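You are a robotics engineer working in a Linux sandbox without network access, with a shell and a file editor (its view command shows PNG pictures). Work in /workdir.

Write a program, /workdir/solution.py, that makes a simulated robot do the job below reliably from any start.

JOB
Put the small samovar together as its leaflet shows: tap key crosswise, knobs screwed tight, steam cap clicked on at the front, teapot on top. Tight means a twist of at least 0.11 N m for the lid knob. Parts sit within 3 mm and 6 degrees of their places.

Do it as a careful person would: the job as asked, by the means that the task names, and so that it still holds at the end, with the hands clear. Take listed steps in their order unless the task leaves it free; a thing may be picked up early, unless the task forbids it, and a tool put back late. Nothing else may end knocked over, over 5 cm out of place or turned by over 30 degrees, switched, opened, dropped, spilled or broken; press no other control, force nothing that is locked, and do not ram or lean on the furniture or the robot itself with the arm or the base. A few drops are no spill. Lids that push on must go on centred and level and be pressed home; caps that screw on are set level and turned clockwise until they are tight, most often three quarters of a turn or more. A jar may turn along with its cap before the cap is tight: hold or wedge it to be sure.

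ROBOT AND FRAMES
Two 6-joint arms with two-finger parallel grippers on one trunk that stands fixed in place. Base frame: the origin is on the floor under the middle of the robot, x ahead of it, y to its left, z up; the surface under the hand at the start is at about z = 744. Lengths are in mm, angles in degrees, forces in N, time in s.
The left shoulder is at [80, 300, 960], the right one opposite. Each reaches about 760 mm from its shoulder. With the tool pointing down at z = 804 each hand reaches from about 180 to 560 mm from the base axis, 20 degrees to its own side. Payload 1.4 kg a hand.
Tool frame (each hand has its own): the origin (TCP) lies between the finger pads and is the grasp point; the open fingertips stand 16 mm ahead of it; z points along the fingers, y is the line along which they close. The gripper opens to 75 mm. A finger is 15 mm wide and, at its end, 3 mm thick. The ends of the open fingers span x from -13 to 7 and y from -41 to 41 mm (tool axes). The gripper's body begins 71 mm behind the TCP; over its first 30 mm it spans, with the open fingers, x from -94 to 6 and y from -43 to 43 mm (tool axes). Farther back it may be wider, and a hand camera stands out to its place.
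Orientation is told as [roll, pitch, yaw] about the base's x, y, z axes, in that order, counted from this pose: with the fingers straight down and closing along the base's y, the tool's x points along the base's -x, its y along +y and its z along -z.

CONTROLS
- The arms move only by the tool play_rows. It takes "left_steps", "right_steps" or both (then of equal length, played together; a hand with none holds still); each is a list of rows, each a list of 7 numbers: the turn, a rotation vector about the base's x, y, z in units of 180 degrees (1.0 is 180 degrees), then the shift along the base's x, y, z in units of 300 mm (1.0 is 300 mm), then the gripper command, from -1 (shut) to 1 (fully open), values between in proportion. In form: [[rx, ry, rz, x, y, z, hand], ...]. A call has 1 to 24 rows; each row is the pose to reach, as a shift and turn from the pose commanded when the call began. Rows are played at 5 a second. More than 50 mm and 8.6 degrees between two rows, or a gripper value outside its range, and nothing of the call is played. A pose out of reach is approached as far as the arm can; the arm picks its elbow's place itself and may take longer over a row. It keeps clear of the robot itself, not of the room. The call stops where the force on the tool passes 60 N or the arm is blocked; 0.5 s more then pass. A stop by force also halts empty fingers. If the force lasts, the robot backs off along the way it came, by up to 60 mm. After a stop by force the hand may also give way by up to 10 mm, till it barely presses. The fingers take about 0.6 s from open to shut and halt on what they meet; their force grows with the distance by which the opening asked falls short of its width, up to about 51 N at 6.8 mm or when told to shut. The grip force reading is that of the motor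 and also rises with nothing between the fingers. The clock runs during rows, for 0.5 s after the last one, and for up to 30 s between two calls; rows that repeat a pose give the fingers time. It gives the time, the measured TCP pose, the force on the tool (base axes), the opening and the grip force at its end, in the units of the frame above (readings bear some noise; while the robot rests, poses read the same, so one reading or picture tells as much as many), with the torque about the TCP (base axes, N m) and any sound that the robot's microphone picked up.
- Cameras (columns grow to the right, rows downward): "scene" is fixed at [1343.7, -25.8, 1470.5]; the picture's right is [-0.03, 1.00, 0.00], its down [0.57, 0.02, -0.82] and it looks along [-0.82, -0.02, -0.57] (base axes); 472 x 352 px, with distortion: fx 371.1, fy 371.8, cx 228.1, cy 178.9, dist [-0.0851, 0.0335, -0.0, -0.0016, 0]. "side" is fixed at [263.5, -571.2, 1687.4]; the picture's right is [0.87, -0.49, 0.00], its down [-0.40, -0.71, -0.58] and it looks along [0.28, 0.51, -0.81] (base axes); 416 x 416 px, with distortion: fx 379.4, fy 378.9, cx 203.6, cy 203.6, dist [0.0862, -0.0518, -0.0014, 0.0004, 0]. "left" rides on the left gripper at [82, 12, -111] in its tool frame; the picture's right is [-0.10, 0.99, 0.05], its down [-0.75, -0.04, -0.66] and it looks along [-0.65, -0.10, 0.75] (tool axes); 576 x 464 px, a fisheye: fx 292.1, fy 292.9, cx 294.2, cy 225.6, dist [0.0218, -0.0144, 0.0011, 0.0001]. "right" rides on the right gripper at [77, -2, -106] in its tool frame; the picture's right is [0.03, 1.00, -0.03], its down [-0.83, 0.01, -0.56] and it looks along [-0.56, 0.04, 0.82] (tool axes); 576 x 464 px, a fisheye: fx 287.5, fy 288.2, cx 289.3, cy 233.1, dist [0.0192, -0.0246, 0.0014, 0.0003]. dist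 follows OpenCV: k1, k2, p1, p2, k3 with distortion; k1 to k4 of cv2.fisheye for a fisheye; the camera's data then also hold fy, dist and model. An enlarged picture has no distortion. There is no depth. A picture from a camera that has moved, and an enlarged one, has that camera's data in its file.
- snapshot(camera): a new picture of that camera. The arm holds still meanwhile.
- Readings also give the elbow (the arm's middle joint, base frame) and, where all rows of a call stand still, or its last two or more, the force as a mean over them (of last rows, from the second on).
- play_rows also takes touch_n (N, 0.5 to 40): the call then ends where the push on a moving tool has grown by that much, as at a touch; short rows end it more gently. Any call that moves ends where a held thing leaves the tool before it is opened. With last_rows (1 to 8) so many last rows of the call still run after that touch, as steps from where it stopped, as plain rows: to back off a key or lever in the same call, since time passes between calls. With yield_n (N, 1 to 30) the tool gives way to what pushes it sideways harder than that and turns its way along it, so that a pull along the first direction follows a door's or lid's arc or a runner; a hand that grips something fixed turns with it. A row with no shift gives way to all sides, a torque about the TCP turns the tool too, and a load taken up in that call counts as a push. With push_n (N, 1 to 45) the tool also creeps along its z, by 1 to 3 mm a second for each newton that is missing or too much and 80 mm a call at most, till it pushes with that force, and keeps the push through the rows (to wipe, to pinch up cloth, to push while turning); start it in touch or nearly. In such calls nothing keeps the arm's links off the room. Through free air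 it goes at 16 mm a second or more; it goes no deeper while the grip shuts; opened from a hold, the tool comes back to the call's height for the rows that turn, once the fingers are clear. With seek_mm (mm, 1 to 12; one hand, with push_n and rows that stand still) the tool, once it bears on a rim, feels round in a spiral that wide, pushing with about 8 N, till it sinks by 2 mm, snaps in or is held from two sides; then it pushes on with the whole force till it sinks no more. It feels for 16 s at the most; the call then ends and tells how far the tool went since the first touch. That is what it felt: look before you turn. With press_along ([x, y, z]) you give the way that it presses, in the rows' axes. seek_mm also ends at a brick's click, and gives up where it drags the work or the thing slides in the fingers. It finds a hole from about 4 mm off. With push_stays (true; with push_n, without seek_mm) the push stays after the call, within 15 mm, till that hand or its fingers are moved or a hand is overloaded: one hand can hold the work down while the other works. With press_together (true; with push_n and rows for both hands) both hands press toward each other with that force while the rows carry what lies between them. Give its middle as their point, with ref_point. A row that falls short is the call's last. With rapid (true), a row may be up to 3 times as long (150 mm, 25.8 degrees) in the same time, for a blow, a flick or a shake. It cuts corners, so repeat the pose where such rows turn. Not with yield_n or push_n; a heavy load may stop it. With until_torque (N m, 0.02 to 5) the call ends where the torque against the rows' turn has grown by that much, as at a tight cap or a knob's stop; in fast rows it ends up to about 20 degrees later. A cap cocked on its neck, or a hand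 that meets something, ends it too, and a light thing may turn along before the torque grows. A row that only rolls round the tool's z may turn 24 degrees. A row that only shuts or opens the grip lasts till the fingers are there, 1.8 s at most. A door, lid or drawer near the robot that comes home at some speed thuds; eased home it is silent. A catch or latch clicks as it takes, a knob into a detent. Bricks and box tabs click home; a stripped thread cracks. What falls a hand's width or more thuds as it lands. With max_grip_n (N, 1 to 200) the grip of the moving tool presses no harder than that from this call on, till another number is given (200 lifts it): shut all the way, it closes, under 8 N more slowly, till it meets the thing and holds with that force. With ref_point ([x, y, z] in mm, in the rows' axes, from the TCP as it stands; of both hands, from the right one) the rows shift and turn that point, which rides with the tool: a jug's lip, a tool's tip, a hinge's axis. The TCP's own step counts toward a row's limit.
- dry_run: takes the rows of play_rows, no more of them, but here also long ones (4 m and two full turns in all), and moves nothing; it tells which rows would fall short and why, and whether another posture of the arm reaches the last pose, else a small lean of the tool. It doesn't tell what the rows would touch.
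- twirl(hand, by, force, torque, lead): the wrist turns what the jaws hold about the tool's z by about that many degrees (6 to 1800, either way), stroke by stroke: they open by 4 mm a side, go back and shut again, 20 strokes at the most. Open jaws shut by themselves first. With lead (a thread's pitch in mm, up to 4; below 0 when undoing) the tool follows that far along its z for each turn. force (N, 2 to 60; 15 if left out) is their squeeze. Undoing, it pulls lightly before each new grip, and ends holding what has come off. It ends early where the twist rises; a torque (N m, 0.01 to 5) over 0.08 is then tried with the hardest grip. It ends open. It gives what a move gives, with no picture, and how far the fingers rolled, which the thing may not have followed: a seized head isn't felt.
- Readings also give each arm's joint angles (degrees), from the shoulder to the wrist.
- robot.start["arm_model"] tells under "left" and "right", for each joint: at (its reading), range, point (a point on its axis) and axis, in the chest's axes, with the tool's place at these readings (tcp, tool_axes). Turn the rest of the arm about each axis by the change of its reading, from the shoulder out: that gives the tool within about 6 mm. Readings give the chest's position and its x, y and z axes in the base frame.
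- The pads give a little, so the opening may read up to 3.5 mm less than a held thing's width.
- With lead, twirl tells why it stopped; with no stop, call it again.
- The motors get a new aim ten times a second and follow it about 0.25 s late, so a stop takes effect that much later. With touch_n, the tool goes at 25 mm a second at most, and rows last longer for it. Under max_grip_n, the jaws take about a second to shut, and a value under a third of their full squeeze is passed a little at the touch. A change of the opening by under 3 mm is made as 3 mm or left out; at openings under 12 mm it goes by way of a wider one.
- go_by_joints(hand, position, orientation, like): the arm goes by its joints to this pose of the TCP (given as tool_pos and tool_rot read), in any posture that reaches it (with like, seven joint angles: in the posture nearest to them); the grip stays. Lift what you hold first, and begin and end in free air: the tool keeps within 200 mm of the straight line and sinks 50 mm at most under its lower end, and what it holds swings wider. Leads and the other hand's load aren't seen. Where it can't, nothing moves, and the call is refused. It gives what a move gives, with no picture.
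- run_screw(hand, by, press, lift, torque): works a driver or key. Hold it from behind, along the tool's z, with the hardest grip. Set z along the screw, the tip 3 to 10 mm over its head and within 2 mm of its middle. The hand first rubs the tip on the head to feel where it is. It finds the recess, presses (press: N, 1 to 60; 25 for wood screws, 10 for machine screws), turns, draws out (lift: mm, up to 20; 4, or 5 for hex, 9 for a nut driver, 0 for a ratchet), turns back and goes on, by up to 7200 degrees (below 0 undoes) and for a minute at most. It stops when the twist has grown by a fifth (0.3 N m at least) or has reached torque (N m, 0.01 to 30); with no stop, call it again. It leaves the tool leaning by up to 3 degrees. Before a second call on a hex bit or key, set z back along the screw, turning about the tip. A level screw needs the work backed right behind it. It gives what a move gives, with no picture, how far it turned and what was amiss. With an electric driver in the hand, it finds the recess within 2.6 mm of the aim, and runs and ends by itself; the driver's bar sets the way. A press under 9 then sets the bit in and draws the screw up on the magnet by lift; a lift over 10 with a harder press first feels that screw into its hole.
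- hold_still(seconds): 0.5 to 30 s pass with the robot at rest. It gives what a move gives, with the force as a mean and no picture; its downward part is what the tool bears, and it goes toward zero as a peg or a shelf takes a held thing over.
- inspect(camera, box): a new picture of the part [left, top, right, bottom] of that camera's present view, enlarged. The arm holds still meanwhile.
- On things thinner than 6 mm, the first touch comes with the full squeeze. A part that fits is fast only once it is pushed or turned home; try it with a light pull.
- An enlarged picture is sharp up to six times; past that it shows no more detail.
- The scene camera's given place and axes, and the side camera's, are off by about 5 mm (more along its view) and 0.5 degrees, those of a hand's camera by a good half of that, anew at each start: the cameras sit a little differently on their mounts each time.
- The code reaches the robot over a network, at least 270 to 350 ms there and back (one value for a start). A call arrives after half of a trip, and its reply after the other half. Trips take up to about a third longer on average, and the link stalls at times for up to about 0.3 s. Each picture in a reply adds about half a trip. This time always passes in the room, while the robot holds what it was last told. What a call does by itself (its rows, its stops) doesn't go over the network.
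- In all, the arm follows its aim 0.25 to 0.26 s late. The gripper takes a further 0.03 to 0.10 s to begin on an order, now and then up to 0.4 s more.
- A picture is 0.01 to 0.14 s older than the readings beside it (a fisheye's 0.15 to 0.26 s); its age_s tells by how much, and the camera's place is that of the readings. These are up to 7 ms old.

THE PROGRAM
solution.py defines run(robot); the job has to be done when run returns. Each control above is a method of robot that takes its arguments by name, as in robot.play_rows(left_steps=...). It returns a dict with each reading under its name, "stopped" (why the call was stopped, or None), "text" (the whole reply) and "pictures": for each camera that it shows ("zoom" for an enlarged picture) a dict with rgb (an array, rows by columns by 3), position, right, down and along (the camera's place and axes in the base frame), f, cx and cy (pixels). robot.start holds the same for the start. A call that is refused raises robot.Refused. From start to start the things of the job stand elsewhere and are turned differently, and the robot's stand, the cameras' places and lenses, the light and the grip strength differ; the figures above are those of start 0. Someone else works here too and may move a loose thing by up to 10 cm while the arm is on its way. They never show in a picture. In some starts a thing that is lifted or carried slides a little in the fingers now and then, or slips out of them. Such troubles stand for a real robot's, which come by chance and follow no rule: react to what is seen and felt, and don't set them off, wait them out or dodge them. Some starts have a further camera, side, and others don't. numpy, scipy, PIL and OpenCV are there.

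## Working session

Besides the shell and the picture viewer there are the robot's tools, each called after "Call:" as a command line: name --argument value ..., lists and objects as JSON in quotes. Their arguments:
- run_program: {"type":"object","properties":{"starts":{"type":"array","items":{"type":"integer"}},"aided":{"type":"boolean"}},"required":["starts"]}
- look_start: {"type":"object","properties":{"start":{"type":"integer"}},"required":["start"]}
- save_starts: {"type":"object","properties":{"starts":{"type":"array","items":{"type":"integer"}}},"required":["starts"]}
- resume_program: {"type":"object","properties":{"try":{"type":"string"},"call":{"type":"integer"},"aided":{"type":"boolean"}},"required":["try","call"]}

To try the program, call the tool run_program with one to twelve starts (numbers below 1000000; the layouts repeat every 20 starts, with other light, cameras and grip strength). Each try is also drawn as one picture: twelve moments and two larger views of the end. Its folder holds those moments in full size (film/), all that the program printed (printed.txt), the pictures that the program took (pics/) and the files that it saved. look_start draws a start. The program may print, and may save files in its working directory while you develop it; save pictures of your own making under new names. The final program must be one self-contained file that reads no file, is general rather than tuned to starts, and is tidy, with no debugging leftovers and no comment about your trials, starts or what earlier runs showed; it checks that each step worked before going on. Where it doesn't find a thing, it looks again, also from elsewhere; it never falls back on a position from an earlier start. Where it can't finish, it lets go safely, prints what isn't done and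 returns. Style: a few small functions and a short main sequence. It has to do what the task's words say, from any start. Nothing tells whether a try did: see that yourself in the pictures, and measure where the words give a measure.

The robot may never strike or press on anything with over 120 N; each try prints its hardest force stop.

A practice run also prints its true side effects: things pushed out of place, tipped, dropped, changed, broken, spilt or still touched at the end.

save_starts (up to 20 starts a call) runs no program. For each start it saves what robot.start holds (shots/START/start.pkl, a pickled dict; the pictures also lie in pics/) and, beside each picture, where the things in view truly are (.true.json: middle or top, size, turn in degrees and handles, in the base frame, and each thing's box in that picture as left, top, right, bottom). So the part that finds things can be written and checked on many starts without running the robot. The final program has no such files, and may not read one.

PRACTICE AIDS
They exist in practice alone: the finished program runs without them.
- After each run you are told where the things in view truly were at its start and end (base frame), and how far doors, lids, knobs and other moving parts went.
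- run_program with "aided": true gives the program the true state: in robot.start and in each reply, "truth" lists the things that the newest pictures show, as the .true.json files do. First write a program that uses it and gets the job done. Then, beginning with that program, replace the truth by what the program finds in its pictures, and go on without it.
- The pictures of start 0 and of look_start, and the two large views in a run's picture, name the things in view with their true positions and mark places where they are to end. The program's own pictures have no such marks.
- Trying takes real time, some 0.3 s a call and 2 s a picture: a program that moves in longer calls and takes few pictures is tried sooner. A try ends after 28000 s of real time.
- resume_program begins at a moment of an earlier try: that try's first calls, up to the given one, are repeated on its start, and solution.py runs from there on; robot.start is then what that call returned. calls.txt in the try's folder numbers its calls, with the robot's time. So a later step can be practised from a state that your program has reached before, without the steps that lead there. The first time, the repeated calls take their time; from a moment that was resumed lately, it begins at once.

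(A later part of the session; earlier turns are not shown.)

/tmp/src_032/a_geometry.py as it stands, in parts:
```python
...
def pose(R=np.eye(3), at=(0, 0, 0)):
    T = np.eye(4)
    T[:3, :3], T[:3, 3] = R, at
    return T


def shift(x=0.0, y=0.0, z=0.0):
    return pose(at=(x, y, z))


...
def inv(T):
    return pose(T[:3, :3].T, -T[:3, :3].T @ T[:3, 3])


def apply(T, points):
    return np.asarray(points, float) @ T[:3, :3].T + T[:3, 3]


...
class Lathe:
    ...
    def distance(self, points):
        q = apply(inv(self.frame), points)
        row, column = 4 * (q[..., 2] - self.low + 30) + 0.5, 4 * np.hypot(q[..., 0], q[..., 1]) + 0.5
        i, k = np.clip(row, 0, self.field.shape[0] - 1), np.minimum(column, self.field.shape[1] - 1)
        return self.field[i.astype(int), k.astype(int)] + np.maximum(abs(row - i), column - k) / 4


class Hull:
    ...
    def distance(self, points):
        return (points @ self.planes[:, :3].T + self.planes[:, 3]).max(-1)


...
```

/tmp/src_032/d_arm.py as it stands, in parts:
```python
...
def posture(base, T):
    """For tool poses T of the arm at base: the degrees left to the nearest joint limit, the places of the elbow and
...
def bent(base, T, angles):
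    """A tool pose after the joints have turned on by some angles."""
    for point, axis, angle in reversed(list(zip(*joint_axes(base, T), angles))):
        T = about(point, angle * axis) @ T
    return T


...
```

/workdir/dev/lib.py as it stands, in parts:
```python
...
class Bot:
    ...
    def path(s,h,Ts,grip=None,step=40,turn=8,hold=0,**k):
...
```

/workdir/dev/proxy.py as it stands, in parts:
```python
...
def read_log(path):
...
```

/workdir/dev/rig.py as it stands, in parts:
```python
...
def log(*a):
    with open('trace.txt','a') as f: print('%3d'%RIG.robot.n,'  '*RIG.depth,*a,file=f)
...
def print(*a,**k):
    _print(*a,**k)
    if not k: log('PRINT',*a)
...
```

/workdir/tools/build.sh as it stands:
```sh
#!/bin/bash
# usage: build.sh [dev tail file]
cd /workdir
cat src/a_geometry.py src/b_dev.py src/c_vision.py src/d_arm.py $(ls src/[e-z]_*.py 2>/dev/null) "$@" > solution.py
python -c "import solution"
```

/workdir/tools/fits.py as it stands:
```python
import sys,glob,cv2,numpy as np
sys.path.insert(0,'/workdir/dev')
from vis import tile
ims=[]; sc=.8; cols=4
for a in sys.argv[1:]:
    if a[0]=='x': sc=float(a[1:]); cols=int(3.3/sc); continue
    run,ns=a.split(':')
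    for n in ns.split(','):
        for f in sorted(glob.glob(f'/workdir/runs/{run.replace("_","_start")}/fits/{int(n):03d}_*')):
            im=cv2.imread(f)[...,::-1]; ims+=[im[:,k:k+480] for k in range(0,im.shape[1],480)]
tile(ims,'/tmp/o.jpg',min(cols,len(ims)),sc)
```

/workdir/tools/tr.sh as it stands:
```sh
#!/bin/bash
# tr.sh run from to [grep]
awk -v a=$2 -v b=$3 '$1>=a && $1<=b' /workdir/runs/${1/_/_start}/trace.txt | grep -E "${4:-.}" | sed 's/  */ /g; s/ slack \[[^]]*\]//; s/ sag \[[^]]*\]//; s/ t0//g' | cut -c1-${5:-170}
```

```bash
cd /workdir && tools/tr.sh 033_64 90 520 'MISFIT|TIGHT|checkpoint|PRINT|STRAIGHT' 170; tools/tr.sh 033_64 440 500 'see|held|plan' 150
```

```text
 98 === checkpoint lid seated
100 MISFIT lid [-1.4 0.4 0.4 -4.3] true 447 -241 894 y-100 / 416 -238 832 y-95 / 416 -238 832 y-95
103 MISFIT lid [-1.5 0.3 0.5 -4.2] true 447 -241 894 y-100 / 416 -238 832 y-95 / 416 -238 832 y-95
116 STRAIGHTENED lid 4.3
118 MISFIT lid [-1.7 -0.3 0.5 0.1] true 447 -242 894 y-95 / 416 -238 832 y-95 / 416 -238 832 y-95
118 === checkpoint lid done
148 === checkpoint lid knob 1 seated
151 MISFIT lid knob 1 [0.0 0.4 3.0 0.0] true 451 -190 912 y145 / 449 -243 894 y-92 / 416 -239 832 y-95
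257 MISFIT lid knob 1 [-0.1 0.2 0.5 0.0] true 450 -187 910 y176 / 445 -240 894 y-95 / 414 -239 832 y-93
273 TIGHT lid knob 1 1086
275 MISFIT lid knob 1 [-0.1 0.4 0.1 0.0] true 450 -188 910 y144 / 444 -240 894 y-97 / 413 -238 832 y-94
275 === checkpoint lid knob 1 done
335 === checkpoint lid knob 2 seated
338 MISFIT lid knob 2 [0.3 -0.3 3.1 0.0] true 437 -293 913 y-8 / 444 -240 894 y-98 / 413 -238 832 y-94
419 MISFIT lid knob 2 [0.1 -0.1 -0.0 0.0] true 436 -292 910 y24 / 445 -239 894 y-100 / 413 -238 832 y-94
435 TIGHT lid knob 2 1090
437 MISFIT lid knob 2 [-0.1 -0.1 0.2 0.0] true 436 -292 910 y-12 / 446 -240 894 y-101 / 413 -238 832 y-95
439 MISFIT lid [0.6 0.5 0.5 -6.7] true 446 -240 894 y-101 / 413 -238 832 y-95 / 413 -238 832 y-95
443 MISFIT lid [0.7 0.2 0.5 -6.6] true 446 -240 894 y-101 / 413 -238 832 y-95 / 413 -238 832 y-95
455 STRAIGHTENED lid 6.7
457 MISFIT lid [1.1 -0.5 0.5 -0.2] true 447 -240 894 y-95 / 413 -238 832 y-94 / 413 -238 832 y-94
457 === checkpoint lid knob 2 done
489 === checkpoint steam cap seated
494 PRINT steam cap: it is not to be seen on its seat
506 === checkpoint survey
509 PRINT steam cap: it is not to be seen on its seat
442 see r samovar 0.45/298 off [16.1 -9.8 2.9] err[11.7 -6.1 7.8] yaw1 tilt0/0
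443 see r lid 0.53/394 off [16.2 -9.6 2.9] err[10.8 -6.1 2.6] yaw0 tilt0/0
446 see r lid 0.49/363 off [17.0 -8.8 2.8] err[10.8 -6.1 2.6] yaw0 tilt0/0
456 see r samovar 0.43/291 off [16.0 -8.1 2.9] err[11.7 -6.1 7.8] yaw-0 tilt0/0
457 see r lid 0.55/391 off [16.0 -8.0 3.0] err[10.2 -6.8 2.6] yaw1 tilt0/0
457 plan steam cap right lean -35 w 18.7 cost 7.1 
460 see r steam cap 0.61/333 off [25.0 -9.8 -1.0] err[13.5 -9.4 1.9] yaw0 tilt0/0
460 plan steam cap right lean -40 w 18.7 cost 9.4 
462 see r steam cap 0.62/445 off [23.9 -10.1 -0.6] err[13.5 -9.4 1.9] yaw0 tilt0/0
465 see r steam cap 0.66/546 off [23.6 -10.2 -0.2] err[13.5 -9.4 1.9] yaw0 tilt0/0
470 held steam cap 0.67/484 hold [-2.2 0.1 15.2] axis [64.1 0.3 -76.8] to goal [161.0 -189.4 -120.3 -0.3 0.1 0.0]
472 held steam cap 0.59/436 hold [-2.0 0.1 15.0] axis [63.9 0.3 -76.9] to goal [1.9 -0.1 37.8 -0.1 -0.1 0.0]
474 see r lid 0.52/652 off [21.3 -22.5 2.7] err[14.1 -19.2 2.1] yaw13 tilt0/0
476 held steam cap 0.62/437 hold [-2.1 0.1 15.0] axis [64.0 0.3 -76.8] to goal [1.3 1.0 15.4 -0.4 0.1 0.0]
478 see r lid 0.55/677 off [21.4 -21.8 2.1] err[14.1 -19.2 2.1] yaw13 tilt0/0
489 plan_press steam cap right lean 15 cost 1.6 
491 see r lid 0.48/331 off [17.4 -22.3 1.7] err[13.1 -21.2 2.1] yaw0 tilt0/0
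492 see r steam cap 0.14/499 off [17.4 -22.3 1.7] err[26.8 3.3 3.7] yaw0 tilt0/0
493 see r lid 0.45/331 off [17.7 -22.4 1.9] err[13.1 -21.2 2.1] yaw0 tilt0/0
494 see r steam cap 0.16/518 off [17.7 -22.4 1.9] err[26.8 3.3 3.8] yaw0 tilt0/0
494 PRINT steam cap: it is not to be seen on its seat
```

```bash
cd /workdir && python tools/fits.py 033_64:474,478,491,492; tools/tr.sh 033_64 470 494 . 150
```

```text
470 held steam cap 0.67/484 hold [-2.2 0.1 15.2] axis [64.1 0.3 -76.8] to goal [161.0 -189.4 -120.3 -0.3 0.1 0.0]
471 play r 20 [189.3 156.8 162.7 -2.3 0.4 112.9] g0 -> open 18.0 F [-3.3 -4.7 -1.5] Mz 0.08 the right forearm leant on something, up to 9 N
472 held steam cap 0.59/436 hold [-2.0 0.1 15.0] axis [63.9 0.3 -76.9] to goal [1.9 -0.1 37.8 -0.1 -0.1 0.0]
474 see r lid 0.52/652 off [21.3 -22.5 2.7] err[14.1 -19.2 2.1] yaw13 tilt0/0
475 settle r x1 left [-0.3 0.7 -0.5 0.3 -0.0 0.2] 
476 held steam cap 0.62/437 hold [-2.1 0.1 15.0] axis [64.0 0.3 -76.8] to goal [1.3 1.0 15.4 -0.4 0.1 0.0]
478 see r lid 0.55/677 off [21.4 -21.8 2.1] err[14.1 -19.2 2.1] yaw13 tilt0/0
479 settle r x1 left [-0.4 0.6 -0.2 0.1 0.2 0.1] 
482 lower r x3 left [-1.9 1.2 -6.5 0.7 0.9 -0.2] 6.5
484 push [-4.8 0.1 -6.9 -0.7] F [-1.9 -0.7 0.8] Mz -0.03 390 -217 902 y-45 t2 | 444 -225 894 y-119 | 411 -221 832 y-98
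484 lower r x0 left [4.8 -0.1 0.4 -1.0 -1.7 0.7] -0.4
485 push [-1.7 0.7 -1.8 -0.3] F [0.5 1.2 1.8] Mz -0.01 394 -217 901 y-45 | 442 -225 894 y-133 | 411 -221 832 y-99
486 play r 2 [0.7 -1.9 6.4 -1.0 -0.8 0.1] g0 -> open 18.0 F [-1.4 -0.7 -2.6] Mz -0.10
487 play r 1 [0.0 0.0 0.0 0.0 0.0 0.0] g33 -> open 32.8 F [0.1 0.4 1.1] Mz -0.05
488 play r 5 [1.8 11.2 17.8 0.2 -1.2 0.2] g33 -> open 32.8 F [-5.7 -4.7 0.2] Mz -0.03
489 play r 24 [-9.7 5.1 49.5 -0.4 1.4 -0.1] g33 -> open 32.8 F [0.7 0.3 1.1] Mz -0.03
489 === checkpoint steam cap seated
489 plan_press steam cap right lean 15 cost 1.6 
490 play r 22 [4.2 -25.0 2.6 54.1 -38.8 -108.1] g33 -> open 32.8 F [-5.7 -3.2 -2.6] Mz 0.10
491 see r lid 0.48/331 off [17.4 -22.3 1.7] err[13.1 -21.2 2.1] yaw0 tilt0/0
492 see r steam cap 0.14/499 off [17.4 -22.3 1.7] err[26.8 3.3 3.7] yaw0 tilt0/0
493 see r lid 0.45/331 off [17.7 -22.4 1.9] err[13.1 -21.2 2.1] yaw0 tilt0/0
494 see r steam cap 0.16/518 off [17.7 -22.4 1.9] err[26.8 3.3 3.8] yaw0 tilt0/0
494 PRINT steam cap: it is not to be seen on its seat
494 withdrawn left
```

View /tmp/o.jpg

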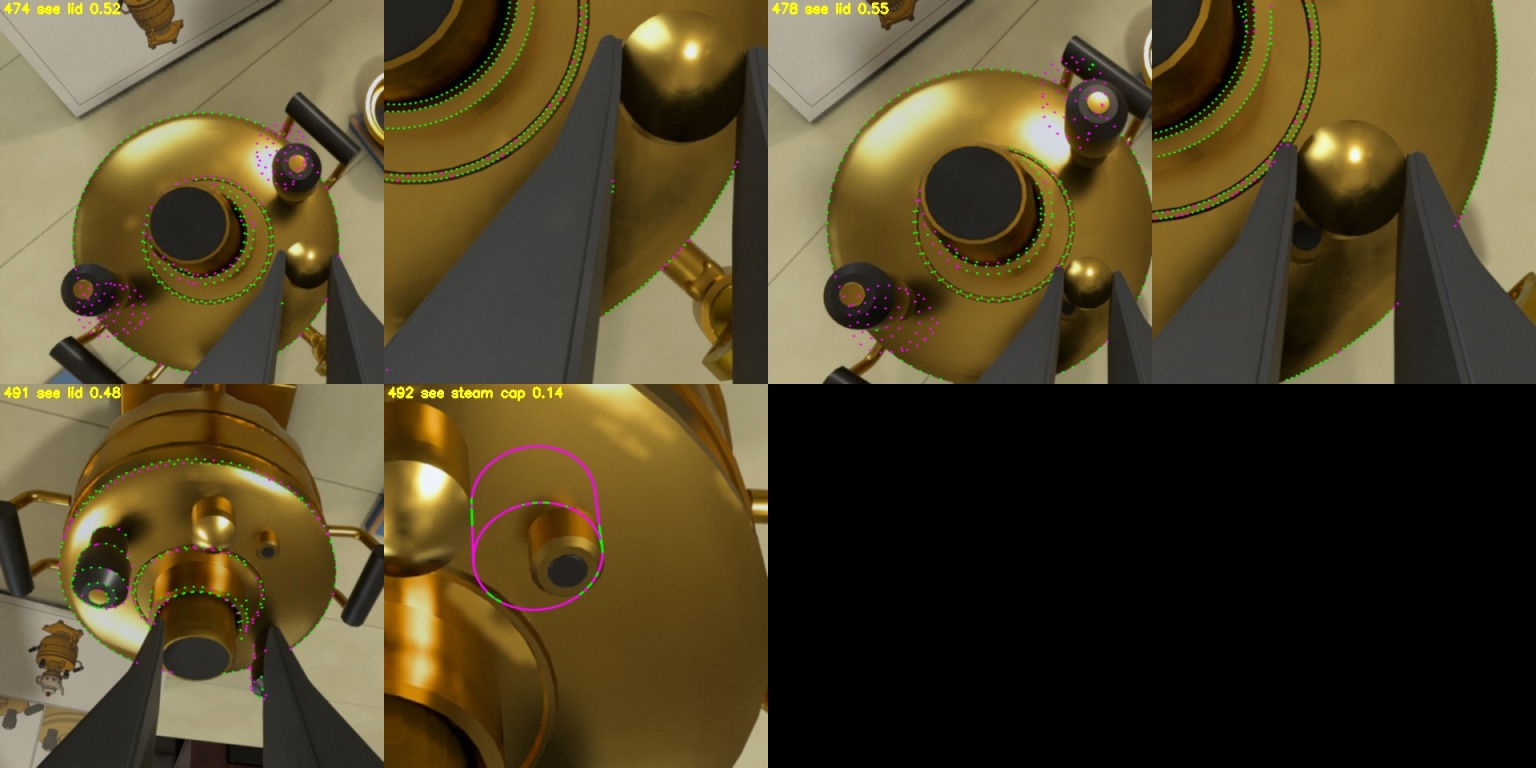

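```bash
cd /workdir && grep -l "leant\|something outside" runs/*/trace.txt | wc -l; grep -H "leant\|something outside" runs/*/trace.txt | sed 's/runs.//; s/.trace.txt//; s/play.*Mz [-0-9.]*//; s/TROUBLE.*blocked//' | cut -c1-120 | awk '!s[$1 $2]++' | tail -40; cat dev/proxy.py
```

```text
3
023_start4: 95       the right forearm leant on something, up to 10 N
033_start64:471       the right forearm leant on something, up to 9 N
033_start89:440       the right forearm leant on something, up to 9 N
033_start89:441       the right forearm leant on something, up to 14 N
033_start89:442       the right forearm leant on something, up to 23 N
033_start89:443       the right forearm leant on something, up to 22 N
033_start89:445       the right forearm leant on something, up to 16 N
033_start89:446       (forearm on something outside); the commanded pose is now the measured one
033_start89:446    PRINT steam cap: the right arm has stopped short: stopped in row 5 (right hand): the arm was blocked 
033_start89:476       the right forearm leant on something, up to 22 N hardest press of base, trunk or arm so far: 31 N 
033_start89:477       the right forearm leant on something, up to 25 N hardest press of base, trunk or arm so far: 31 N 
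033_start89:478       the right forearm leant on something, up to 24 N hardest press of base, trunk or arm so far: 31 N 
033_start89:480       the right forearm leant on something, up to 31 N hardest press of base, trunk or arm so far: 31 N 
033_start89:481       the right forearm leant on something, up to 35 N hardest press of base, trunk or arm so far: 35 N 
033_start89:482       the right forearm leant on something, up to 30 N hardest press of base, trunk or arm so far: 35 N 
033_start89:497       the right forearm leant on something, up to 20 N hardest press of base, trunk or arm so far: 35 N 
033_start89:498       the right forearm leant on something, up to 23 N hardest press of base, trunk or arm so far: 35 N 
033_start89:499       the right forearm leant on something, up to 22 N hardest press of base, trunk or arm so far: 35 N 
033_start89:501       (forearm on something outside); the commanded pose is now the measured one
033_start89:501    PRINT steam cap: the right arm has stopped short: stopped in row 15 (right hand): the arm was blocked
033_start89:502       the right forearm leant on something, up to 5 N hardest press of base, trunk or arm so far: 35 N s
import pickle, cv2, numpy as np
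class Proxy:
    """Logs every call; pictures are kept as JPEG."""
    def __init__(s,robot): s.r=robot; s.start=robot.start; s.Refused=robot.Refused; s.st=robot.start; s.tag=''; s.f=open('log.pks','wb'); s.n=0; s.truth=robot.start.get('truth'); s.extra=None
    def __getattr__(s,name):
        def call(**k):
            r=getattr(s.r,name)(**k); s.n+=1
            if 'left_tool_pos' in r: s.st=r
            if r.get('truth'): s.truth=r['truth']
            e=dict(call=name,args=k,n=s.n,name=s.tag,cam=k.get('camera'),text=r.get('text'),truth=r.get('truth'),st={a:b for a,b in s.st.items() if a not in('pictures','arm_model','truth')})
            for d in (r.get('pictures') or {}).values():
                e['pic']={**d,'rgb':cv2.imencode('.jpg',d['rgb'],[1,96,cv2.IMWRITE_JPEG_SAMPLING_FACTOR,cv2.IMWRITE_JPEG_SAMPLING_FACTOR_444])[1]}
            s.note(e); return r
        return call
    def note(s,e): pickle.dump(e,s.f); s.f.flush()
def read_log(path):
    out=[]
    with open(path,'rb') as f:
        while 1:
            try: e=pickle.load(f)
            except (EOFError,pickle.UnpicklingError): return out
            if 'pic' in e: e['pic']['rgb']=cv2.imdecode(e['pic']['rgb'],1)
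            out.append(e)
```

```bash
cd /workdir && tools/tr.sh 033_89 436 502 . 190; ls runs/033_start89 runs/033_start89/film
```

```text
436 see r lid 0.60/396 off [1.2 -3.8 -16.0] err[-8.6 -4.9 -14.8] yaw-0 tilt0/0
436 MISFIT lid [-1.2 -0.6 0.2 1.3] true 361 -85 891 y89 / 394 -87 830 y87 / 394 -87 830 y87
436 === checkpoint lid knob 2 done
436 time 1218.8 real 2133 cpu 55
436 plan steam cap right lean -20 w 18.7 cost 5.0 
437 play r 11 [-122.6 -145.5 -156.7 -31.0 18.7 27.6] g63 -> open 63.5 F [-0.8 -1.2 1.3] Mz 0.06
438 play r 1 [0.0 0.0 0.0 0.0 0.0 0.0] g33 -> open 32.3 F [0.6 -0.3 0.1] Mz -0.02
439 see r steam cap 0.77/340 off [9.0 -1.1 -18.3] err[-4.9 -3.6 -16.3] yaw0 tilt0/0
440 play r 3 [-9.2 -7.5 -41.4 -0.3 -0.0 -0.1] g33 -> open 32.3 F [-2.5 -1.3 5.9] Mz -0.05 the right forearm leant on something, up to 9 N
441 play r 15 [-0.2 -0.7 -4.0 -0.0 -0.0 -0.0] g33 -> open 32.3 F [-1.2 -0.4 6.4] Mz -0.01 the right forearm leant on something, up to 14 N
442 play r 17 [-7.9 -8.3 -6.5 -2.1 2.5 -0.2] g33 -> open 32.3 F [-5.5 -2.7 12.6] Mz -0.01 the right forearm leant on something, up to 23 N
443 play r 5 [16.8 16.9 13.1 4.3 -4.8 0.7] g33 -> open 32.3 F [0.2 0.9 -2.5] Mz -0.03 the right forearm leant on something, up to 22 N
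443 settle r x3 left [-9.3 -8.8 -8.1 -2.4 2.5 -0.5] False
444 see r steam cap 0.75/569 off [9.0 -1.2 -18.0] err[-4.9 -3.6 -16.3] yaw0 tilt0/0
445 play r 18 [-9.1 -9.2 -8.6 -2.3 2.6 -0.4] g33 -> open 32.3 F [-2.3 -0.5 7.5] Mz 0.01 the right forearm leant on something, up to 16 N
446 TROUBLE the right arm has stopped short: stopped in row 5 (right hand): the arm was blocked (forearm on something outside); the commanded pose is now the measured one stopped in row 5 (r
446 PRINT steam cap: the right arm has stopped short: stopped in row 5 (right hand): the arm was blocked (forearm on something outside); the commanded pose is now the measured one
446 withdrawn left
447 play r 5 [4.9 7.0 19.9 0.4 -1.2 -0.1] g33 -> open 32.3 F [0.4 -0.7 0.7] Mz 0.06 hardest press of base, trunk or arm so far: 31 N stops so far: 1
448 play r 24 [-6.3 -0.6 53.8 -0.3 1.3 -0.0] g33 -> open 32.3 F [-0.8 0.2 0.1] Mz 0.01 hardest press of base, trunk or arm so far: 31 N stops so far: 1
449 play r 20 [-6.6 -420.3 231.5 8.7 -50.3 -128.0] g33 -> open 32.3 F [1.3 -2.7 2.6] Mz 0.10 hardest press of base, trunk or arm so far: 31 N stops so far: 1
449 withdrawn right
453 samovar err[-6.6 -3.8 -10.5] yaw0 tilt0/0 level 714.2
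455 lid board 
457 teapot board err[-3.6 -4.5 -15.8] yaw0 tilt0/0
458 find teapot 0.45 err[-3.8 -3.4 -15.4] yaw0 tilt1/0
458 find crown 0.61 err[-4.5 -3.6 -15.8] yaw0 tilt0/0
458 find teapot lid 0.77 err[-3.8 -3.5 -15.6] yaw0 tilt0/0
458 find steam cap 0.62 err[-4.9 -3.4 -16.3] yaw0 tilt0/0
458 === checkpoint survey
458 plan steam cap right lean -25 w 18.7 cost 6.7 
459 play r 21 [-9.1 405.7 -257.9 -4.8 63.1 124.7] g33 -> open 32.3 F [-2.8 -4.3 2.1] Mz 0.03 hardest press of base, trunk or arm so far: 31 N stops so far: 1
460 see r steam cap 0.76/318 off [8.9 -1.3 -18.3] err[-4.9 -3.4 -16.3] yaw0 tilt0/0
461 TROUBLE the right arm has stopped short: stopped in row 4 (right hand): the arm was blocked; the commanded pose is now the measured one stopped in row 4 (right hand): the arm was blocked
461 PRINT steam cap: the right arm has stopped short: stopped in row 4 (right hand): the arm was blocked; the commanded pose is now the measured one
461 withdrawn left
462 play r 5 [6.0 8.3 18.4 0.4 -1.2 0.1] g33 -> open 32.3 F [3.7 1.6 -1.0] Mz 0.00 hardest press of base, trunk or arm so far: 31 N stops so far: 2
463 play r 24 [-3.4 3.0 54.1 -0.3 1.3 -0.2] g33 -> open 32.3 F [-0.6 -0.7 -0.6] Mz -0.03 hardest press of base, trunk or arm so far: 31 N stops so far: 2
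464 play r 21 [10.6 -403.2 195.5 3.6 -66.0 -123.8] g33 -> open 32.3 F [0.5 -1.5 2.6] Mz 0.07 hardest press of base, trunk or arm so far: 31 N stops so far: 2
464 withdrawn right
468 samovar err[-6.4 -3.7 -10.5] yaw0 tilt0/0 level 714.2
470 lid board 
472 teapot board err[-3.6 -4.5 -15.8] yaw0 tilt0/0
473 find teapot 0.43 err[-3.8 -3.4 -15.4] yaw0 tilt1/0
473 find crown 0.62 err[-4.5 -3.6 -15.8] yaw0 tilt0/0
473 find teapot lid 0.77 err[-3.8 -3.5 -15.6] yaw0 tilt0/0
473 find steam cap 0.62 err[-4.9 -3.5 -16.3] yaw0 tilt0/0
473 === checkpoint survey
473 plan steam cap right lean -25 w 18.7 cost 7.1 
474 play r 21 [-9.0 405.6 -257.9 -4.6 63.0 124.5] g33 -> open 32.3 F [-0.4 -1.3 1.3] Mz -0.01 hardest press of base, trunk or arm so far: 31 N stops so far: 2
475 see r steam cap 0.75/317 off [8.7 -1.4 -18.1] err[-4.9 -3.5 -16.3] yaw0 tilt0/0
476 play r 4 [-1.5 -5.7 -43.6 -0.1 -0.0 -0.0] g33 -> open 32.3 F [-3.2 -4.7 11.4] Mz -0.01 the right forearm leant on something, up to 22 N hardest press of base, trunk or arm so far: 31 N s
477 play r 15 [-0.3 -0.8 -3.9 -0.0 -0.0 -0.0] g33 -> open 32.3 F [-5.2 -5.6 13.5] Mz -0.06 the right forearm leant on something, up to 25 N hardest press of base, trunk or arm so far: 31 N s
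478 play r 5 [11.2 8.8 17.4 3.1 -3.2 -0.2] g33 -> open 32.3 F [0.7 1.1 -0.3] Mz 0.00 the right forearm leant on something, up to 24 N hardest press of base, trunk or arm so far: 31 N stops s
478 settle r x2 left [-11.7 -8.4 -19.7 -3.4 3.5 -0.0] False
479 see r steam cap 0.77/524 off [8.6 -2.0 -17.7] err[-4.9 -3.5 -16.3] yaw0 tilt0/0
480 play r 19 [-11.5 -9.0 -19.5 -3.3 3.4 0.2] g33 -> open 32.3 F [-3.9 -4.6 13.2] Mz 0.03 the right forearm leant on something, up to 31 N hardest press of base, trunk or arm so far: 31 N st
481 play r 19 [-1.3 -4.1 -19.6 -0.0 -0.0 -0.0] g33 -> open 31.9 F [-6.5 -6.4 19.9] Mz 0.12 the right forearm leant on something, up to 35 N hardest press of base, trunk or arm so far: 35 N s
482 play r 9 [36.5 31.8 18.5 7.4 -9.0 -0.2] g33 -> open 32.3 F [1.6 1.1 -0.2] Mz -0.06 the right forearm leant on something, up to 30 N hardest press of base, trunk or arm so far: 35 N stops
482 settle r x2 left [-39.0 -33.3 -21.0 -8.1 9.8 0.2] False
482 PRINT steam cap: the fingers have met something
482 withdrawn left
483 play r 6 [8.8 10.3 22.7 1.0 -2.1 0.0] g33 -> open 32.3 F [2.2 0.0 -0.2] Mz -0.02 hardest press of base, trunk or arm so far: 35 N stops so far: 2
484 play r 24 [-6.9 -1.0 51.7 -0.3 1.3 -0.0] g33 -> open 32.3 F [-0.3 -1.4 0.4] Mz -0.03 hardest press of base, trunk or arm so far: 35 N stops so far: 2
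485 play r 20 [-26.2 -434.9 233.6 11.3 -48.9 -125.3] g33 -> open 32.3 F [-3.8 6.2 -7.0] Mz 0.12 hardest press of base, trunk or arm so far: 35 N stops so far: 2
485 withdrawn right
489 samovar err[-6.3 -3.2 -10.5] yaw1 tilt0/0 level 714.2
491 lid board 
493 teapot board err[-3.5 -4.6 -15.8] yaw0 tilt0/0
494 find teapot 0.44 err[-3.8 -3.4 -15.4] yaw0 tilt1/0
494 find crown 0.61 err[-4.5 -3.6 -15.8] yaw0 tilt0/0
494 find teapot lid 0.77 err[-3.8 -3.5 -15.6] yaw0 tilt0/0
494 find steam cap 0.61 err[-4.9 -3.4 -16.3] yaw0 tilt0/0
494 === checkpoint survey
494 plan steam cap right lean -25 w 18.7 cost 7.5 
495 play r 21 [-8.4 406.5 -253.8 -4.7 63.1 124.7] g33 -> open 32.3 F [-1.9 -4.7 0.7] Mz -0.01 hardest press of base, trunk or arm so far: 35 N stops so far: 2
496 see r steam cap 0.74/315 off [8.5 -0.8 -18.5] err[-4.9 -3.4 -16.3] yaw0 tilt0/0
497 play r 3 [-1.4 -6.1 -43.3 0.2 0.1 0.2] g33 -> open 32.3 F [-3.5 -1.1 11.5] Mz -0.05 the right forearm leant on something, up to 20 N hardest press of base, trunk or arm so far: 35 N stop
498 play r 15 [-0.2 -0.8 -3.9 -0.0 -0.0 -0.0] g33 -> open 32.3 F [-5.4 -2.7 12.5] Mz -0.03 the right forearm leant on something, up to 23 N hardest press of base, trunk or arm so far: 35 N s
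499 play r 5 [8.5 9.9 17.6 2.6 -2.6 0.3] g33 -> open 32.3 F [2.9 3.4 -2.7] Mz 0.08 the right forearm leant on something, up to 22 N hardest press of base, trunk or arm so far: 35 N stops so 
499 settle r x2 left [-7.8 -9.0 -20.3 -2.6 2.6 -0.5] False
500 see r steam cap 0.76/498 off [8.8 -1.3 -17.9] err[-4.9 -3.4 -16.3] yaw0 tilt0/0
501 TROUBLE the right arm has stopped short: stopped in row 15 (right hand): the arm was blocked (forearm on something outside); the commanded pose is now the measured one stopped in row 15 
501 PRINT steam cap: the right arm has stopped short: stopped in row 15 (right hand): the arm was blocked (forearm on something outside); the commanded pose is now the measured one
501 withdrawn left
502 play r 5 [5.1 7.9 19.1 0.5 -1.2 -0.0] g33 -> open 32.3 F [4.2 1.7 -0.9] Mz 0.03 the right forearm leant on something, up to 5 N hardest press of base, trunk or arm so far: 35 N stops so 
runs/033_start89:
calls.txt
cp_018.pkl
cp_056.pkl
cp_058.pkl
cp_103.pkl
cp_105.pkl
cp_139.pkl
cp_251.pkl
cp_285.pkl
cp_436.pkl
cp_458.pkl
cp_473.pkl
cp_494.pkl
cp_513.pkl
film
film.png
fits
log.pks
pics
printed.txt
solution.py
trace.txt

runs/033_start89/film:
00_0s.png
01_53s.png
02_98s.png
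03_166s.png
04_234s.png
05_334s.png
06_473s.png
07_651s.png
08_851s.png
09_1055s.png
10_1237s.png
11_1401s.png
```

```bash
cd /workdir && tools/build.sh && cat > /tmp/fa.py <<'E'
import sys; sys.path[:0]=['/workdir','/workdir/dev']
import numpy as np, pickle, solution as S
from proxy import read_log
from scipy.spatial.transform import Rotation
np.set_printoptions(precision=0,suppress=True,linewidth=200)
SH={'samovar':S.BODY,'lid':S.LID,'tap key':S.KEY,'lid knob 1':S.KNOB,'lid knob 2':S.KNOB,'teapot':S.POT,'crown':S.CROWN}
for run,calls in (('033_start89',(439,440,441,445,476,477,497)),):
    L=read_log(f'runs/{run}/log.pks')
    for n in calls:
        c=[e for e in L if e['call']=='case' and e['after']['n']<=n][-1]['after']; a=c['arms'][1]
        e=[e for e in L if e.get('n')==n and 'st' in e][0]; st=e['st']
        T=S.pose(Rotation.from_euler('xyz',st['right_tool_rot'],degrees=True).as_matrix()@S.DOWN,st['right_tool_pos'])
        sh=np.array([60,-300,960.]); T=S.shift(*a['offset'])@S.bent(sh,T,a['slack'])
        P=S.posture(sh+a['offset'],T)[1]
        print(n,T[:3,3],'joints',np.array(st['right_joint angles']),P.tolist() and P.ravel(),'elbow',np.array(st['right_elbow']))
        pts=np.vstack([P[0]*.5+P[1]*.5,P[1],(P[1]+P[2])/2,P[2],S.apply(T,[(-44,0,-133),(-44,0,-100)])])
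        for k,s in SH.items():
            d=s.distance(S.apply(S.inv(c['things'][k]['pose']),pts),150)
            if d.min()<70: print('    ',k,d)
E
python /tmp/fa.py; python - <<'E'
import cv2
a=cv2.imread('/workdir/runs/033_start89/film/10_1237s.png'); print(a.shape); cv2.imwrite('/tmp/o.jpg',cv2.resize(a,None,fx=2,fy=2,interpolation=cv2.INTER_CUBIC))
E
```

```text
439 [ 224. -240.  814.] joints [ 40.  13.   0. 134.  48. 100. -27.] [ 131. -250. 1199.  272. -133. 1026.  255. -147.  955.] elbow [ 121. -249. 1217.]
     lid [150. 150. 120.  93.  82.  70.]
440 [ 222. -242.  776.] joints [ 40.  18.   0. 139.  36. 100. -28.] [ 147. -237. 1193.  264. -140.  991.  249. -152.  920.] elbow [ 136. -236. 1212.]
     samovar [150.  98. 102.  67.  67.  68.]
     lid [150. 121.  94.  80.  65.  70.]
441 [ 227. -239.  772.] joints [ 40.  18.   0. 139.  34. 101. -28.] [ 148. -236. 1192.  264. -140.  990.  251. -151.  918.] elbow [ 139. -235. 1211.]
     samovar [150.  97. 101.  65.  63.  64.]
     lid [150. 119.  92.  77.  61.  67.]
445 [ 228. -239.  771.] joints [ 39.  18.   0. 139.  34. 101. -28.] [ 149. -236. 1192.  265. -141.  989.  252. -152.  917.] elbow [ 139. -235. 1211.]
     samovar [150.  97. 100.  64.  62.  63.]
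     lid [150. 119.  91.  76.  60.  66.]
476 [ 227. -241.  788.] joints [ 40.  20.   0. 134.  42. 102. -25.] [ 154. -229. 1189.  276. -126.  994.  258. -141.  924.] elbow [ 144. -228. 1208.]
     samovar [150.  95.  95.  71.  62.  62.]
     lid [150. 124.  98.  72.  60.  62.]
477 [ 230. -238.  781.] joints [ 40.  21.   0. 134.  40. 102. -25.] [ 156. -228. 1188.  276. -127.  991.  258. -141.  920.] elbow [ 146. -227. 1207.]
     samovar [150.  91.  95.  67.  58.  59.]
     lid [150. 120.  94.  70.  56.  61.]
497 [ 226. -236.  788.] joints [ 41.  20.   0. 133.  43. 102. -25.] [ 154. -227. 1189.  275. -121.  995.  257. -137.  925.] elbow [ 144. -226. 1207.]
(400, 640, 3)
```

View /tmp/o.jpg

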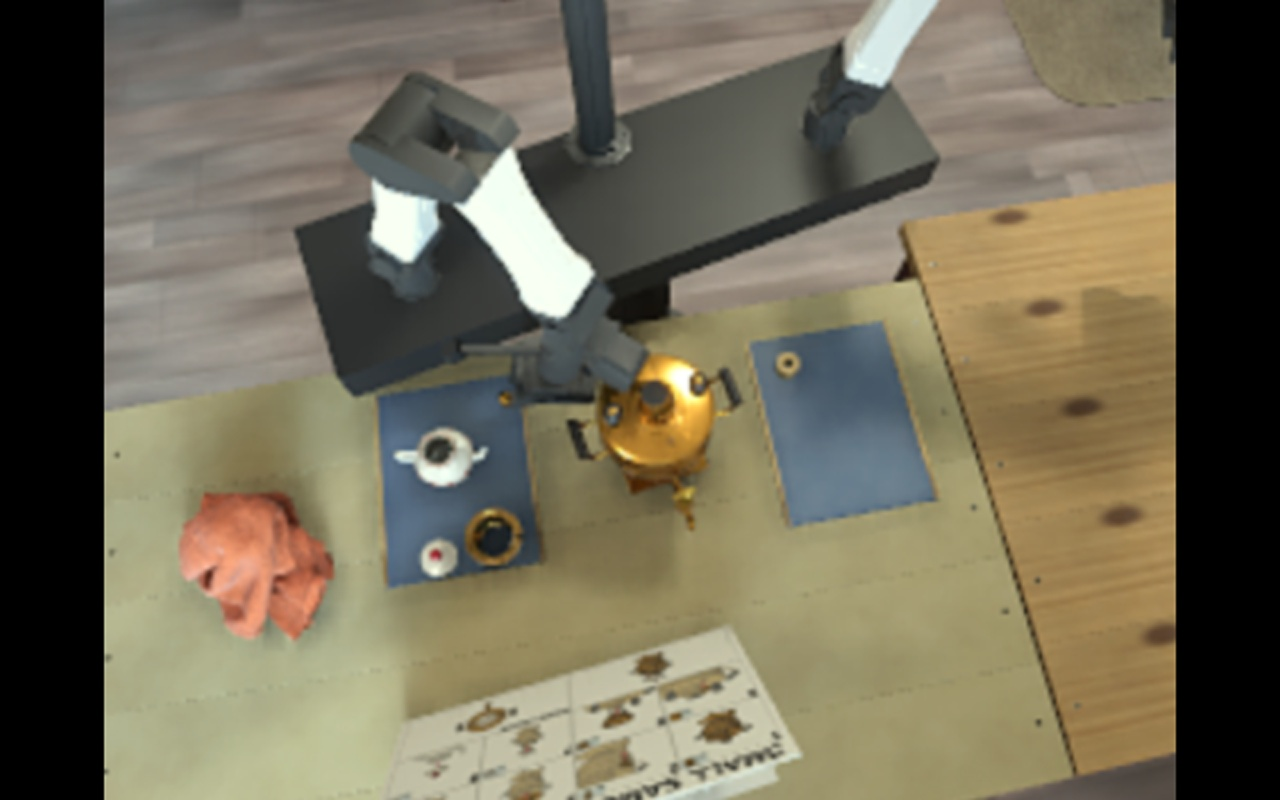

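```bash
cd /workdir && tools/tr.sh 033_74 536 549 . 170; echo; tools/tr.sh 033_88 546 561 . 170
```

```text
536 play r 2 [0.8 -0.7 0.1 0.1 -0.4 2.9] g63 -> open 62.6 F [-5.3 -2.9 -3.1] Mz -0.08
537 see r samovar 0.47/266 off [17.5 -7.2 -5.5] err[8.5 -11.6 0.9] yaw0 tilt0/0
538 see r lid 0.59/399 off [17.6 -7.0 -5.5] err[7.4 -11.7 -4.5] yaw0 tilt0/0
538 MISFIT lid [-1.3 -0.5 0.2 5.0] true 418 -89 897 y-101 / 388 -80 835 y-106 / 388 -80 835 y-106
539 play r 3 [4.2 2.1 -43.5 0.0 0.0 -0.1] g63 -> open 62.6 F [0.4 0.2 1.5] Mz -0.06
541 settle r x2 left [0.1 -0.3 -0.3 -0.2 -0.1 0.1] 
542 see r lid 0.53/367 off [18.8 -7.0 -5.0] err[7.4 -11.7 -4.5] yaw0 tilt0/0
543 play r 15 [-0.9 0.2 -2.5 0.1 0.0 0.1] g63 -> open 62.6 F [-4.7 -2.7 -2.5] Mz 0.00
545 settle r x2 left [-0.3 -0.6 -0.3 -0.3 -0.1 -0.0] 
546 play r 1 [0.0 0.0 0.0 0.0 0.0 0.0] {'max_grip_n': 30.0} g0 -> open 47.3 F [-1.6 -1.4 -0.5] Mz -0.01
547 TROUBLE the right arm has stopped short: stopped in row 9 (right hand): the force on the tool passed its limit at 60 N (the readings are from after the stop); the com
547 PRINT lid knob 2: the right arm has stopped short: stopped in row 9 (right hand): the force on the tool passed its limit at 60 N (the readings are from after the stop
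547 withdrawn left
548 play r 2 [0.8 0.7 1.1 0.4 -0.1 0.0] g0 -> open 48.1 F [-0.7 -0.8 -1.8] Mz 0.01 stops so far: 1, the hardest at 60 N
549 play r 1 [0.0 0.0 0.0 0.0 0.0 0.0] g63 -> open 62.9 F [2.5 0.8 0.8] Mz 0.03 stops so far: 1, the hardest at 60 N

546 see r lid 0.56/398 off [-12.2 1.8 -2.8] err[-3.3 -0.5 -0.8] yaw-1 tilt0/0
546 MISFIT lid [-1.3 -0.5 0.2 9.3] true 495 -145 891 y-92 / 464 -138 830 y-102 / 464 -138 830 y-102
546 plan_turn lid right lean 20 cost 2.0 
547 play r 2 [0.8 -1.3 1.1 -0.1 0.1 4.4] g63 -> open 63.0 F [7.0 3.3 2.9] Mz -0.11
548 see r samovar 0.47/287 off [-12.1 2.3 -3.2] err[-1.8 -0.4 3.7] yaw-0 tilt0/0
549 see r lid 0.58/390 off [-12.1 2.3 -3.2] err[-3.2 -0.5 -1.1] yaw-1 tilt0/0
549 MISFIT lid [-1.1 -0.5 -0.2 9.3] true 495 -145 891 y-92 / 464 -138 830 y-102 / 464 -138 830 y-102
550 play r 3 [3.6 2.8 -43.5 0.0 0.0 -0.1] g63 -> open 63.0 F [0.7 -0.3 1.8] Mz -0.02
552 settle r x2 left [-0.9 1.6 0.3 -0.0 0.0 -0.0] 
553 see r lid 0.56/351 off [-12.2 1.3 -3.1] err[-3.2 -0.5 -1.1] yaw-1 tilt0/0
554 play r 15 [0.3 1.3 -2.1 -0.0 -0.0 0.0] g63 -> open 63.0 F [0.7 -0.9 -1.0] Mz 0.00
557 settle r x3 left [0.9 -0.2 1.1 0.0 -0.2 0.1] 
558 play r 1 [0.0 0.0 0.0 0.0 0.0 0.0] {'max_grip_n': 30.0} g0 -> open 47.2 F [-1.9 -1.0 0.9] Mz -0.01
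559 TROUBLE the right arm has stopped short: stopped in row 11 (right hand): the force on the tool passed its limit at 60 N (the readings are from after the stop); the co
559 PRINT lid knob 2: the right arm has stopped short: stopped in row 11 (right hand): the force on the tool passed its limit at 60 N (the readings are from after the sto
559 withdrawn left
560 play r 2 [0.1 -0.2 -0.7 -0.0 -0.2 0.3] g0 -> open 47.5 F [1.0 0.4 1.1] Mz 0.02 stops so far: 1, the hardest at 60 N
561 play r 1 [0.0 0.0 0.0 0.0 0.0 0.0] g63 -> open 63.4 F [0.1 1.4 -0.3] Mz 0.01 stops so far: 1, the hardest at 60 N
```

```bash
cd /workdir && tools/tr.sh 033_88 600 1010 'MISFIT|STRAIGHT|PRINT|plan_turn' 150 | cut -c1-130 | head -40; echo; tools/tr.sh 033_93 446 484 . 130
```

```text
605 STRAIGHTENED lid -4.6
607 MISFIT lid [-0.7 -1.0 0.3 7.0] true 494 -144 891 y-96 / 463 -136 830 y-103 / 463 -136 830 y-103
607 plan_turn lid right lean 20 cost 1.9 
610 MISFIT lid [-0.7 -1.1 0.2 7.0] true 494 -144 891 y-96 / 463 -136 830 y-103 / 463 -136 830 y-103
626 STRAIGHTENED lid -7.0
628 MISFIT lid [-1.4 -0.4 0.2 9.9] true 494 -144 891 y-98 / 464 -134 830 y-108 / 464 -134 830 y-108
628 plan_turn lid right lean 20 cost 1.9 
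631 MISFIT lid [-1.5 -0.4 -0.1 9.9] true 494 -144 891 y-98 / 464 -134 830 y-108 / 464 -134 830 y-108
644 STRAIGHTENED lid -9.9
646 MISFIT lid [-1.4 0.1 0.4 -10.9] true 495 -145 891 y-112 / 464 -139 830 y-101 / 464 -139 830 y-101
646 plan_turn lid right lean 20 cost 1.9 
649 MISFIT lid [-1.5 0.1 0.5 -10.9] true 495 -145 891 y-112 / 464 -139 830 y-101 / 464 -139 830 y-101
661 STRAIGHTENED lid 10.9
663 MISFIT lid [-0.7 -0.2 0.2 -0.2] true 495 -145 891 y-102 / 464 -139 830 y-101 / 464 -139 830 y-101
698 MISFIT steam cap [-0.3 -0.1 1.7 0.0] true 448 -136 900 y-83 / 495 -145 891 y-101 / 464 -139 830 y-101
728 MISFIT steam cap [-0.2 0.1 0.6 0.0] true 450 -136 899 y-58 / 497 -126 891 y-78 / 473 -105 830 y-130
730 MISFIT lid [-1.5 -0.4 -0.0 51.9] true 497 -126 891 y-78 / 473 -105 830 y-130 / 473 -105 830 y-130
730 plan_turn lid right lean 30 cost 2.5 
734 MISFIT lid [-1.4 -1.1 0.4 51.8] true 497 -126 891 y-78 / 473 -105 830 y-130 / 473 -105 830 y-130
747 STRAIGHTENED lid -35.0
749 MISFIT lid [-0.9 -0.9 0.3 25.5] true 497 -127 891 y-109 / 474 -103 830 y-135 / 474 -103 830 y-135
749 plan_turn lid right lean 20 cost 2.4 
752 MISFIT lid [-0.6 -0.9 0.1 25.4] true 497 -127 891 y-109 / 474 -103 830 y-135 / 474 -103 830 y-135
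768 STRAIGHTENED lid -25.5
770 MISFIT lid [-1.4 -0.2 -0.1 -5.1] true 494 -128 891 y-137 / 471 -106 830 y-132 / 471 -106 830 y-132
770 plan_turn lid right lean 20 cost 2.0 
773 MISFIT lid [-1.6 -0.1 0.2 -4.8] true 494 -128 891 y-137 / 471 -106 830 y-132 / 471 -106 830 y-132
791 STRAIGHTENED lid 5.1
793 MISFIT lid [-3.8 -1.0 2.4 7.3] true 494 -129 891 y-129 / 473 -105 830 y-137 / 473 -105 830 y-137
793 plan_turn lid right lean 20 cost 2.0 
796 MISFIT lid [-1.3 -0.8 -0.0 7.8] true 494 -129 891 y-129 / 473 -105 830 y-137 / 473 -105 830 y-137
810 STRAIGHTENED lid -7.3
812 MISFIT lid [-1.3 0.3 -0.1 5.8] true 494 -129 891 y-134 / 475 -105 830 y-140 / 475 -105 830 y-140
812 plan_turn lid right lean 20 cost 1.9 
815 MISFIT lid [-1.3 0.2 0.0 5.8] true 494 -129 891 y-134 / 475 -105 830 y-140 / 475 -105 830 y-140
830 STRAIGHTENED lid -5.8
832 MISFIT lid [-0.9 0.0 -0.1 4.8] true 494 -128 891 y-138 / 475 -103 830 y-143 / 475 -103 830 y-143
832 plan_turn lid right lean 20 cost 1.9 
835 MISFIT lid [-1.1 -0.0 -0.1 4.8] true 494 -128 891 y-138 / 475 -103 830 y-143 / 475 -103 830 y-143
847 STRAIGHTENED lid -4.8

446 play l 15 [0.2 0.1 -2.0 0.0 0.1 -0.0] g33 -> open 32.8 F [1.4 -0.5 0.7] Mz 0.00
447 settle l x1 left [0.5 0.4 0.3 -0.1 -0.2 0.2] 
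448 play l 1 [0.0 0.0 0.0 0.0 0.0 0.0] {'max_grip_n': 200.0} g0 -> open 17.9 F [-0.3 -0.4 0.5] Mz 0.01
449 play l 5 [-4.0 2.5 -12.1 1.1 1.6 -0.1] g0 -> open 17.9 F [-6.4 2.4 3.0] Mz -0.02
450 play l 4 [-3.7 2.9 -9.5 1.0 1.5 0.1] g0 -> open 17.9 F [0.6 -1.8 8.3] Mz 0.08
451 play l 4 [-4.0 3.0 -9.3 1.0 1.5 0.1] g0 -> open 17.9 F [1.9 -2.1 12.8] Mz 0.03
452 play l 4 [-4.2 3.2 -9.1 1.0 1.5 0.0] g0 -> open 17.9 F [-1.1 0.2 15.7] Mz 0.03
453 play l 4 [-4.4 3.3 -8.9 1.0 1.5 0.0] g0 -> open 17.9 F [-2.6 0.6 18.7] Mz -0.02
454 play l 4 [-4.6 3.4 -8.7 1.0 1.5 0.0] g0 -> open 17.9 F [-2.7 1.6 22.5] Mz -0.02
455 play l 4 [-4.8 3.5 -8.5 1.0 1.5 0.0] g0 -> open 17.9 F [-2.4 1.2 26.0] Mz -0.01
456 play l 4 [-5.0 3.6 -8.2 1.0 1.5 0.0] g0 -> open 17.9 F [-1.5 0.7 27.4] Mz 0.00
457 play l 4 [-5.2 3.7 -8.0 1.0 1.5 0.0] g0 -> open 17.9 F [-2.6 0.0 30.9] Mz -0.03
458 play l 4 [-5.4 3.8 -7.7 1.0 1.5 0.0] g0 -> open 17.9 F [-3.9 1.3 31.8] Mz -0.02
459 play l 4 [-5.5 3.9 -7.5 1.0 1.5 0.0] g0 -> open 17.9 F [-2.4 0.5 36.7] Mz -0.02
460 play l 4 [-5.7 4.0 -7.2 1.0 1.5 0.0] g0 -> open 17.9 F [-3.8 1.3 39.2] Mz -0.01
461 play l 4 [-5.9 4.1 -6.9 1.0 1.5 0.0] g0 -> open 17.9 F [-3.0 0.7 43.8] Mz 0.01
462 play l 4 [-6.0 4.2 -6.7 1.0 1.5 0.0] g0 -> open 17.9 F [-6.5 3.5 45.7] Mz 0.04
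463 play l 4 [-6.2 4.3 -6.4 1.0 1.5 0.0] g0 -> open 17.9 F [-4.7 1.0 50.0] Mz 0.00 heard: snap
464 play l 4 [6.2 -4.3 6.4 -1.0 -1.5 -0.0] {'max_grip_n': 60} g0 -> open 17.9 F [-4.4 1.3 47.0] Mz 0.04
465 play l 4 [6.0 -4.2 6.7 -1.0 -1.5 -0.0] {'max_grip_n': 56} g0 -> open 17.9 F [-1.0 0.2 46.9] Mz -0.04
466 play l 4 [5.9 -4.1 6.9 -1.0 -1.5 -0.0] {'max_grip_n': 52} g0 -> open 17.9 F [-3.3 0.4 40.5] Mz -0.01
467 play l 4 [5.7 -4.0 7.2 -1.0 -1.5 -0.0] {'max_grip_n': 48} g0 -> open 17.9 F [0.2 -0.4 39.5] Mz 0.02
468 play l 4 [5.5 -3.9 7.5 -1.0 -1.5 -0.0] {'max_grip_n': 44} g0 -> open 17.9 F [-1.7 -0.6 34.6] Mz -0.03
469 play l 4 [5.4 -3.8 7.7 -1.0 -1.5 -0.0] {'max_grip_n': 40} g0 -> open 17.9 F [-3.3 0.5 29.4] Mz 0.02
470 play l 4 [5.2 -3.7 8.0 -1.0 -1.5 -0.0] {'max_grip_n': 36} g0 -> open 17.9 F [-3.6 0.6 24.8] Mz 0.04
471 play l 4 [5.0 -3.6 8.2 -1.0 -1.5 -0.0] {'max_grip_n': 32} g0 -> open 17.9 F [-1.5 2.0 23.9] Mz 0.01
472 play l 4 [4.8 -3.5 8.5 -1.0 -1.5 -0.0] {'max_grip_n': 28} g0 -> open 18.2 F [-0.6 -0.2 21.0] Mz -0.04 heard: pop
473 play l 4 [4.6 -3.4 8.7 -1.0 -1.5 -0.0] {'max_grip_n': 24} g0 -> open 18.2 F [-1.5 1.1 15.9] Mz -0.02
474 play l 4 [4.4 -3.3 8.9 -1.0 -1.5 -0.0] {'max_grip_n': 20} g0 -> open 18.2 F [0.3 -0.6 15.4] Mz -0.02
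475 play l 4 [4.2 -3.2 9.1 -1.0 -1.5 -0.0] {'max_grip_n': 16} g0 -> open 18.2 F [-0.9 1.1 9.7] Mz -0.01
476 play l 4 [4.0 -3.0 9.3 -1.0 -1.5 -0.1] {'max_grip_n': 12} g0 -> open 18.5 F [-4.9 2.4 4.7] Mz 0.01
477 play l 4 [3.7 -2.9 9.5 -1.0 -1.5 -0.1] {'max_grip_n': 8} g0 -> open 18.5 F [4.4 -3.7 4.0] Mz 0.09
478 play l 4 [3.5 -2.7 9.7 -1.0 -1.5 -0.1] {'max_grip_n': 4} g0 -> open 18.5 F [-1.3 0.6 -0.9] Mz -0.01
479 play l 2 [0.1 -0.4 -1.9 -0.0 0.3 0.1] g0 -> open 18.5 F [-2.1 2.5 -0.4] Mz -0.01
480 play l 1 [0.0 0.0 0.0 0.0 0.0 0.0] g33 -> open 32.5 F [-0.4 0.5 0.0] Mz 0.01
481 play l 5 [5.1 -2.9 19.7 -0.8 -0.7 -0.1] g33 -> open 32.5 F [-4.1 0.8 -1.4] Mz 0.04
482 play l 24 [-12.0 4.1 49.8 0.9 0.7 0.2] g33 -> open 32.5 F [-0.9 0.6 -0.9] Mz -0.01
482 PRINT steam cap: it has not clicked on
483 play l 5 [5.2 -3.7 19.0 -0.8 -0.6 -0.2] g33 -> open 32.5 F [5.9 -4.8 4.3] Mz 0.07
484 play l 24 [-12.0 4.2 50.1 0.9 0.7 0.2] g33 -> open 32.5 F [-0.2 0.2 0.5] Mz -0.01
```

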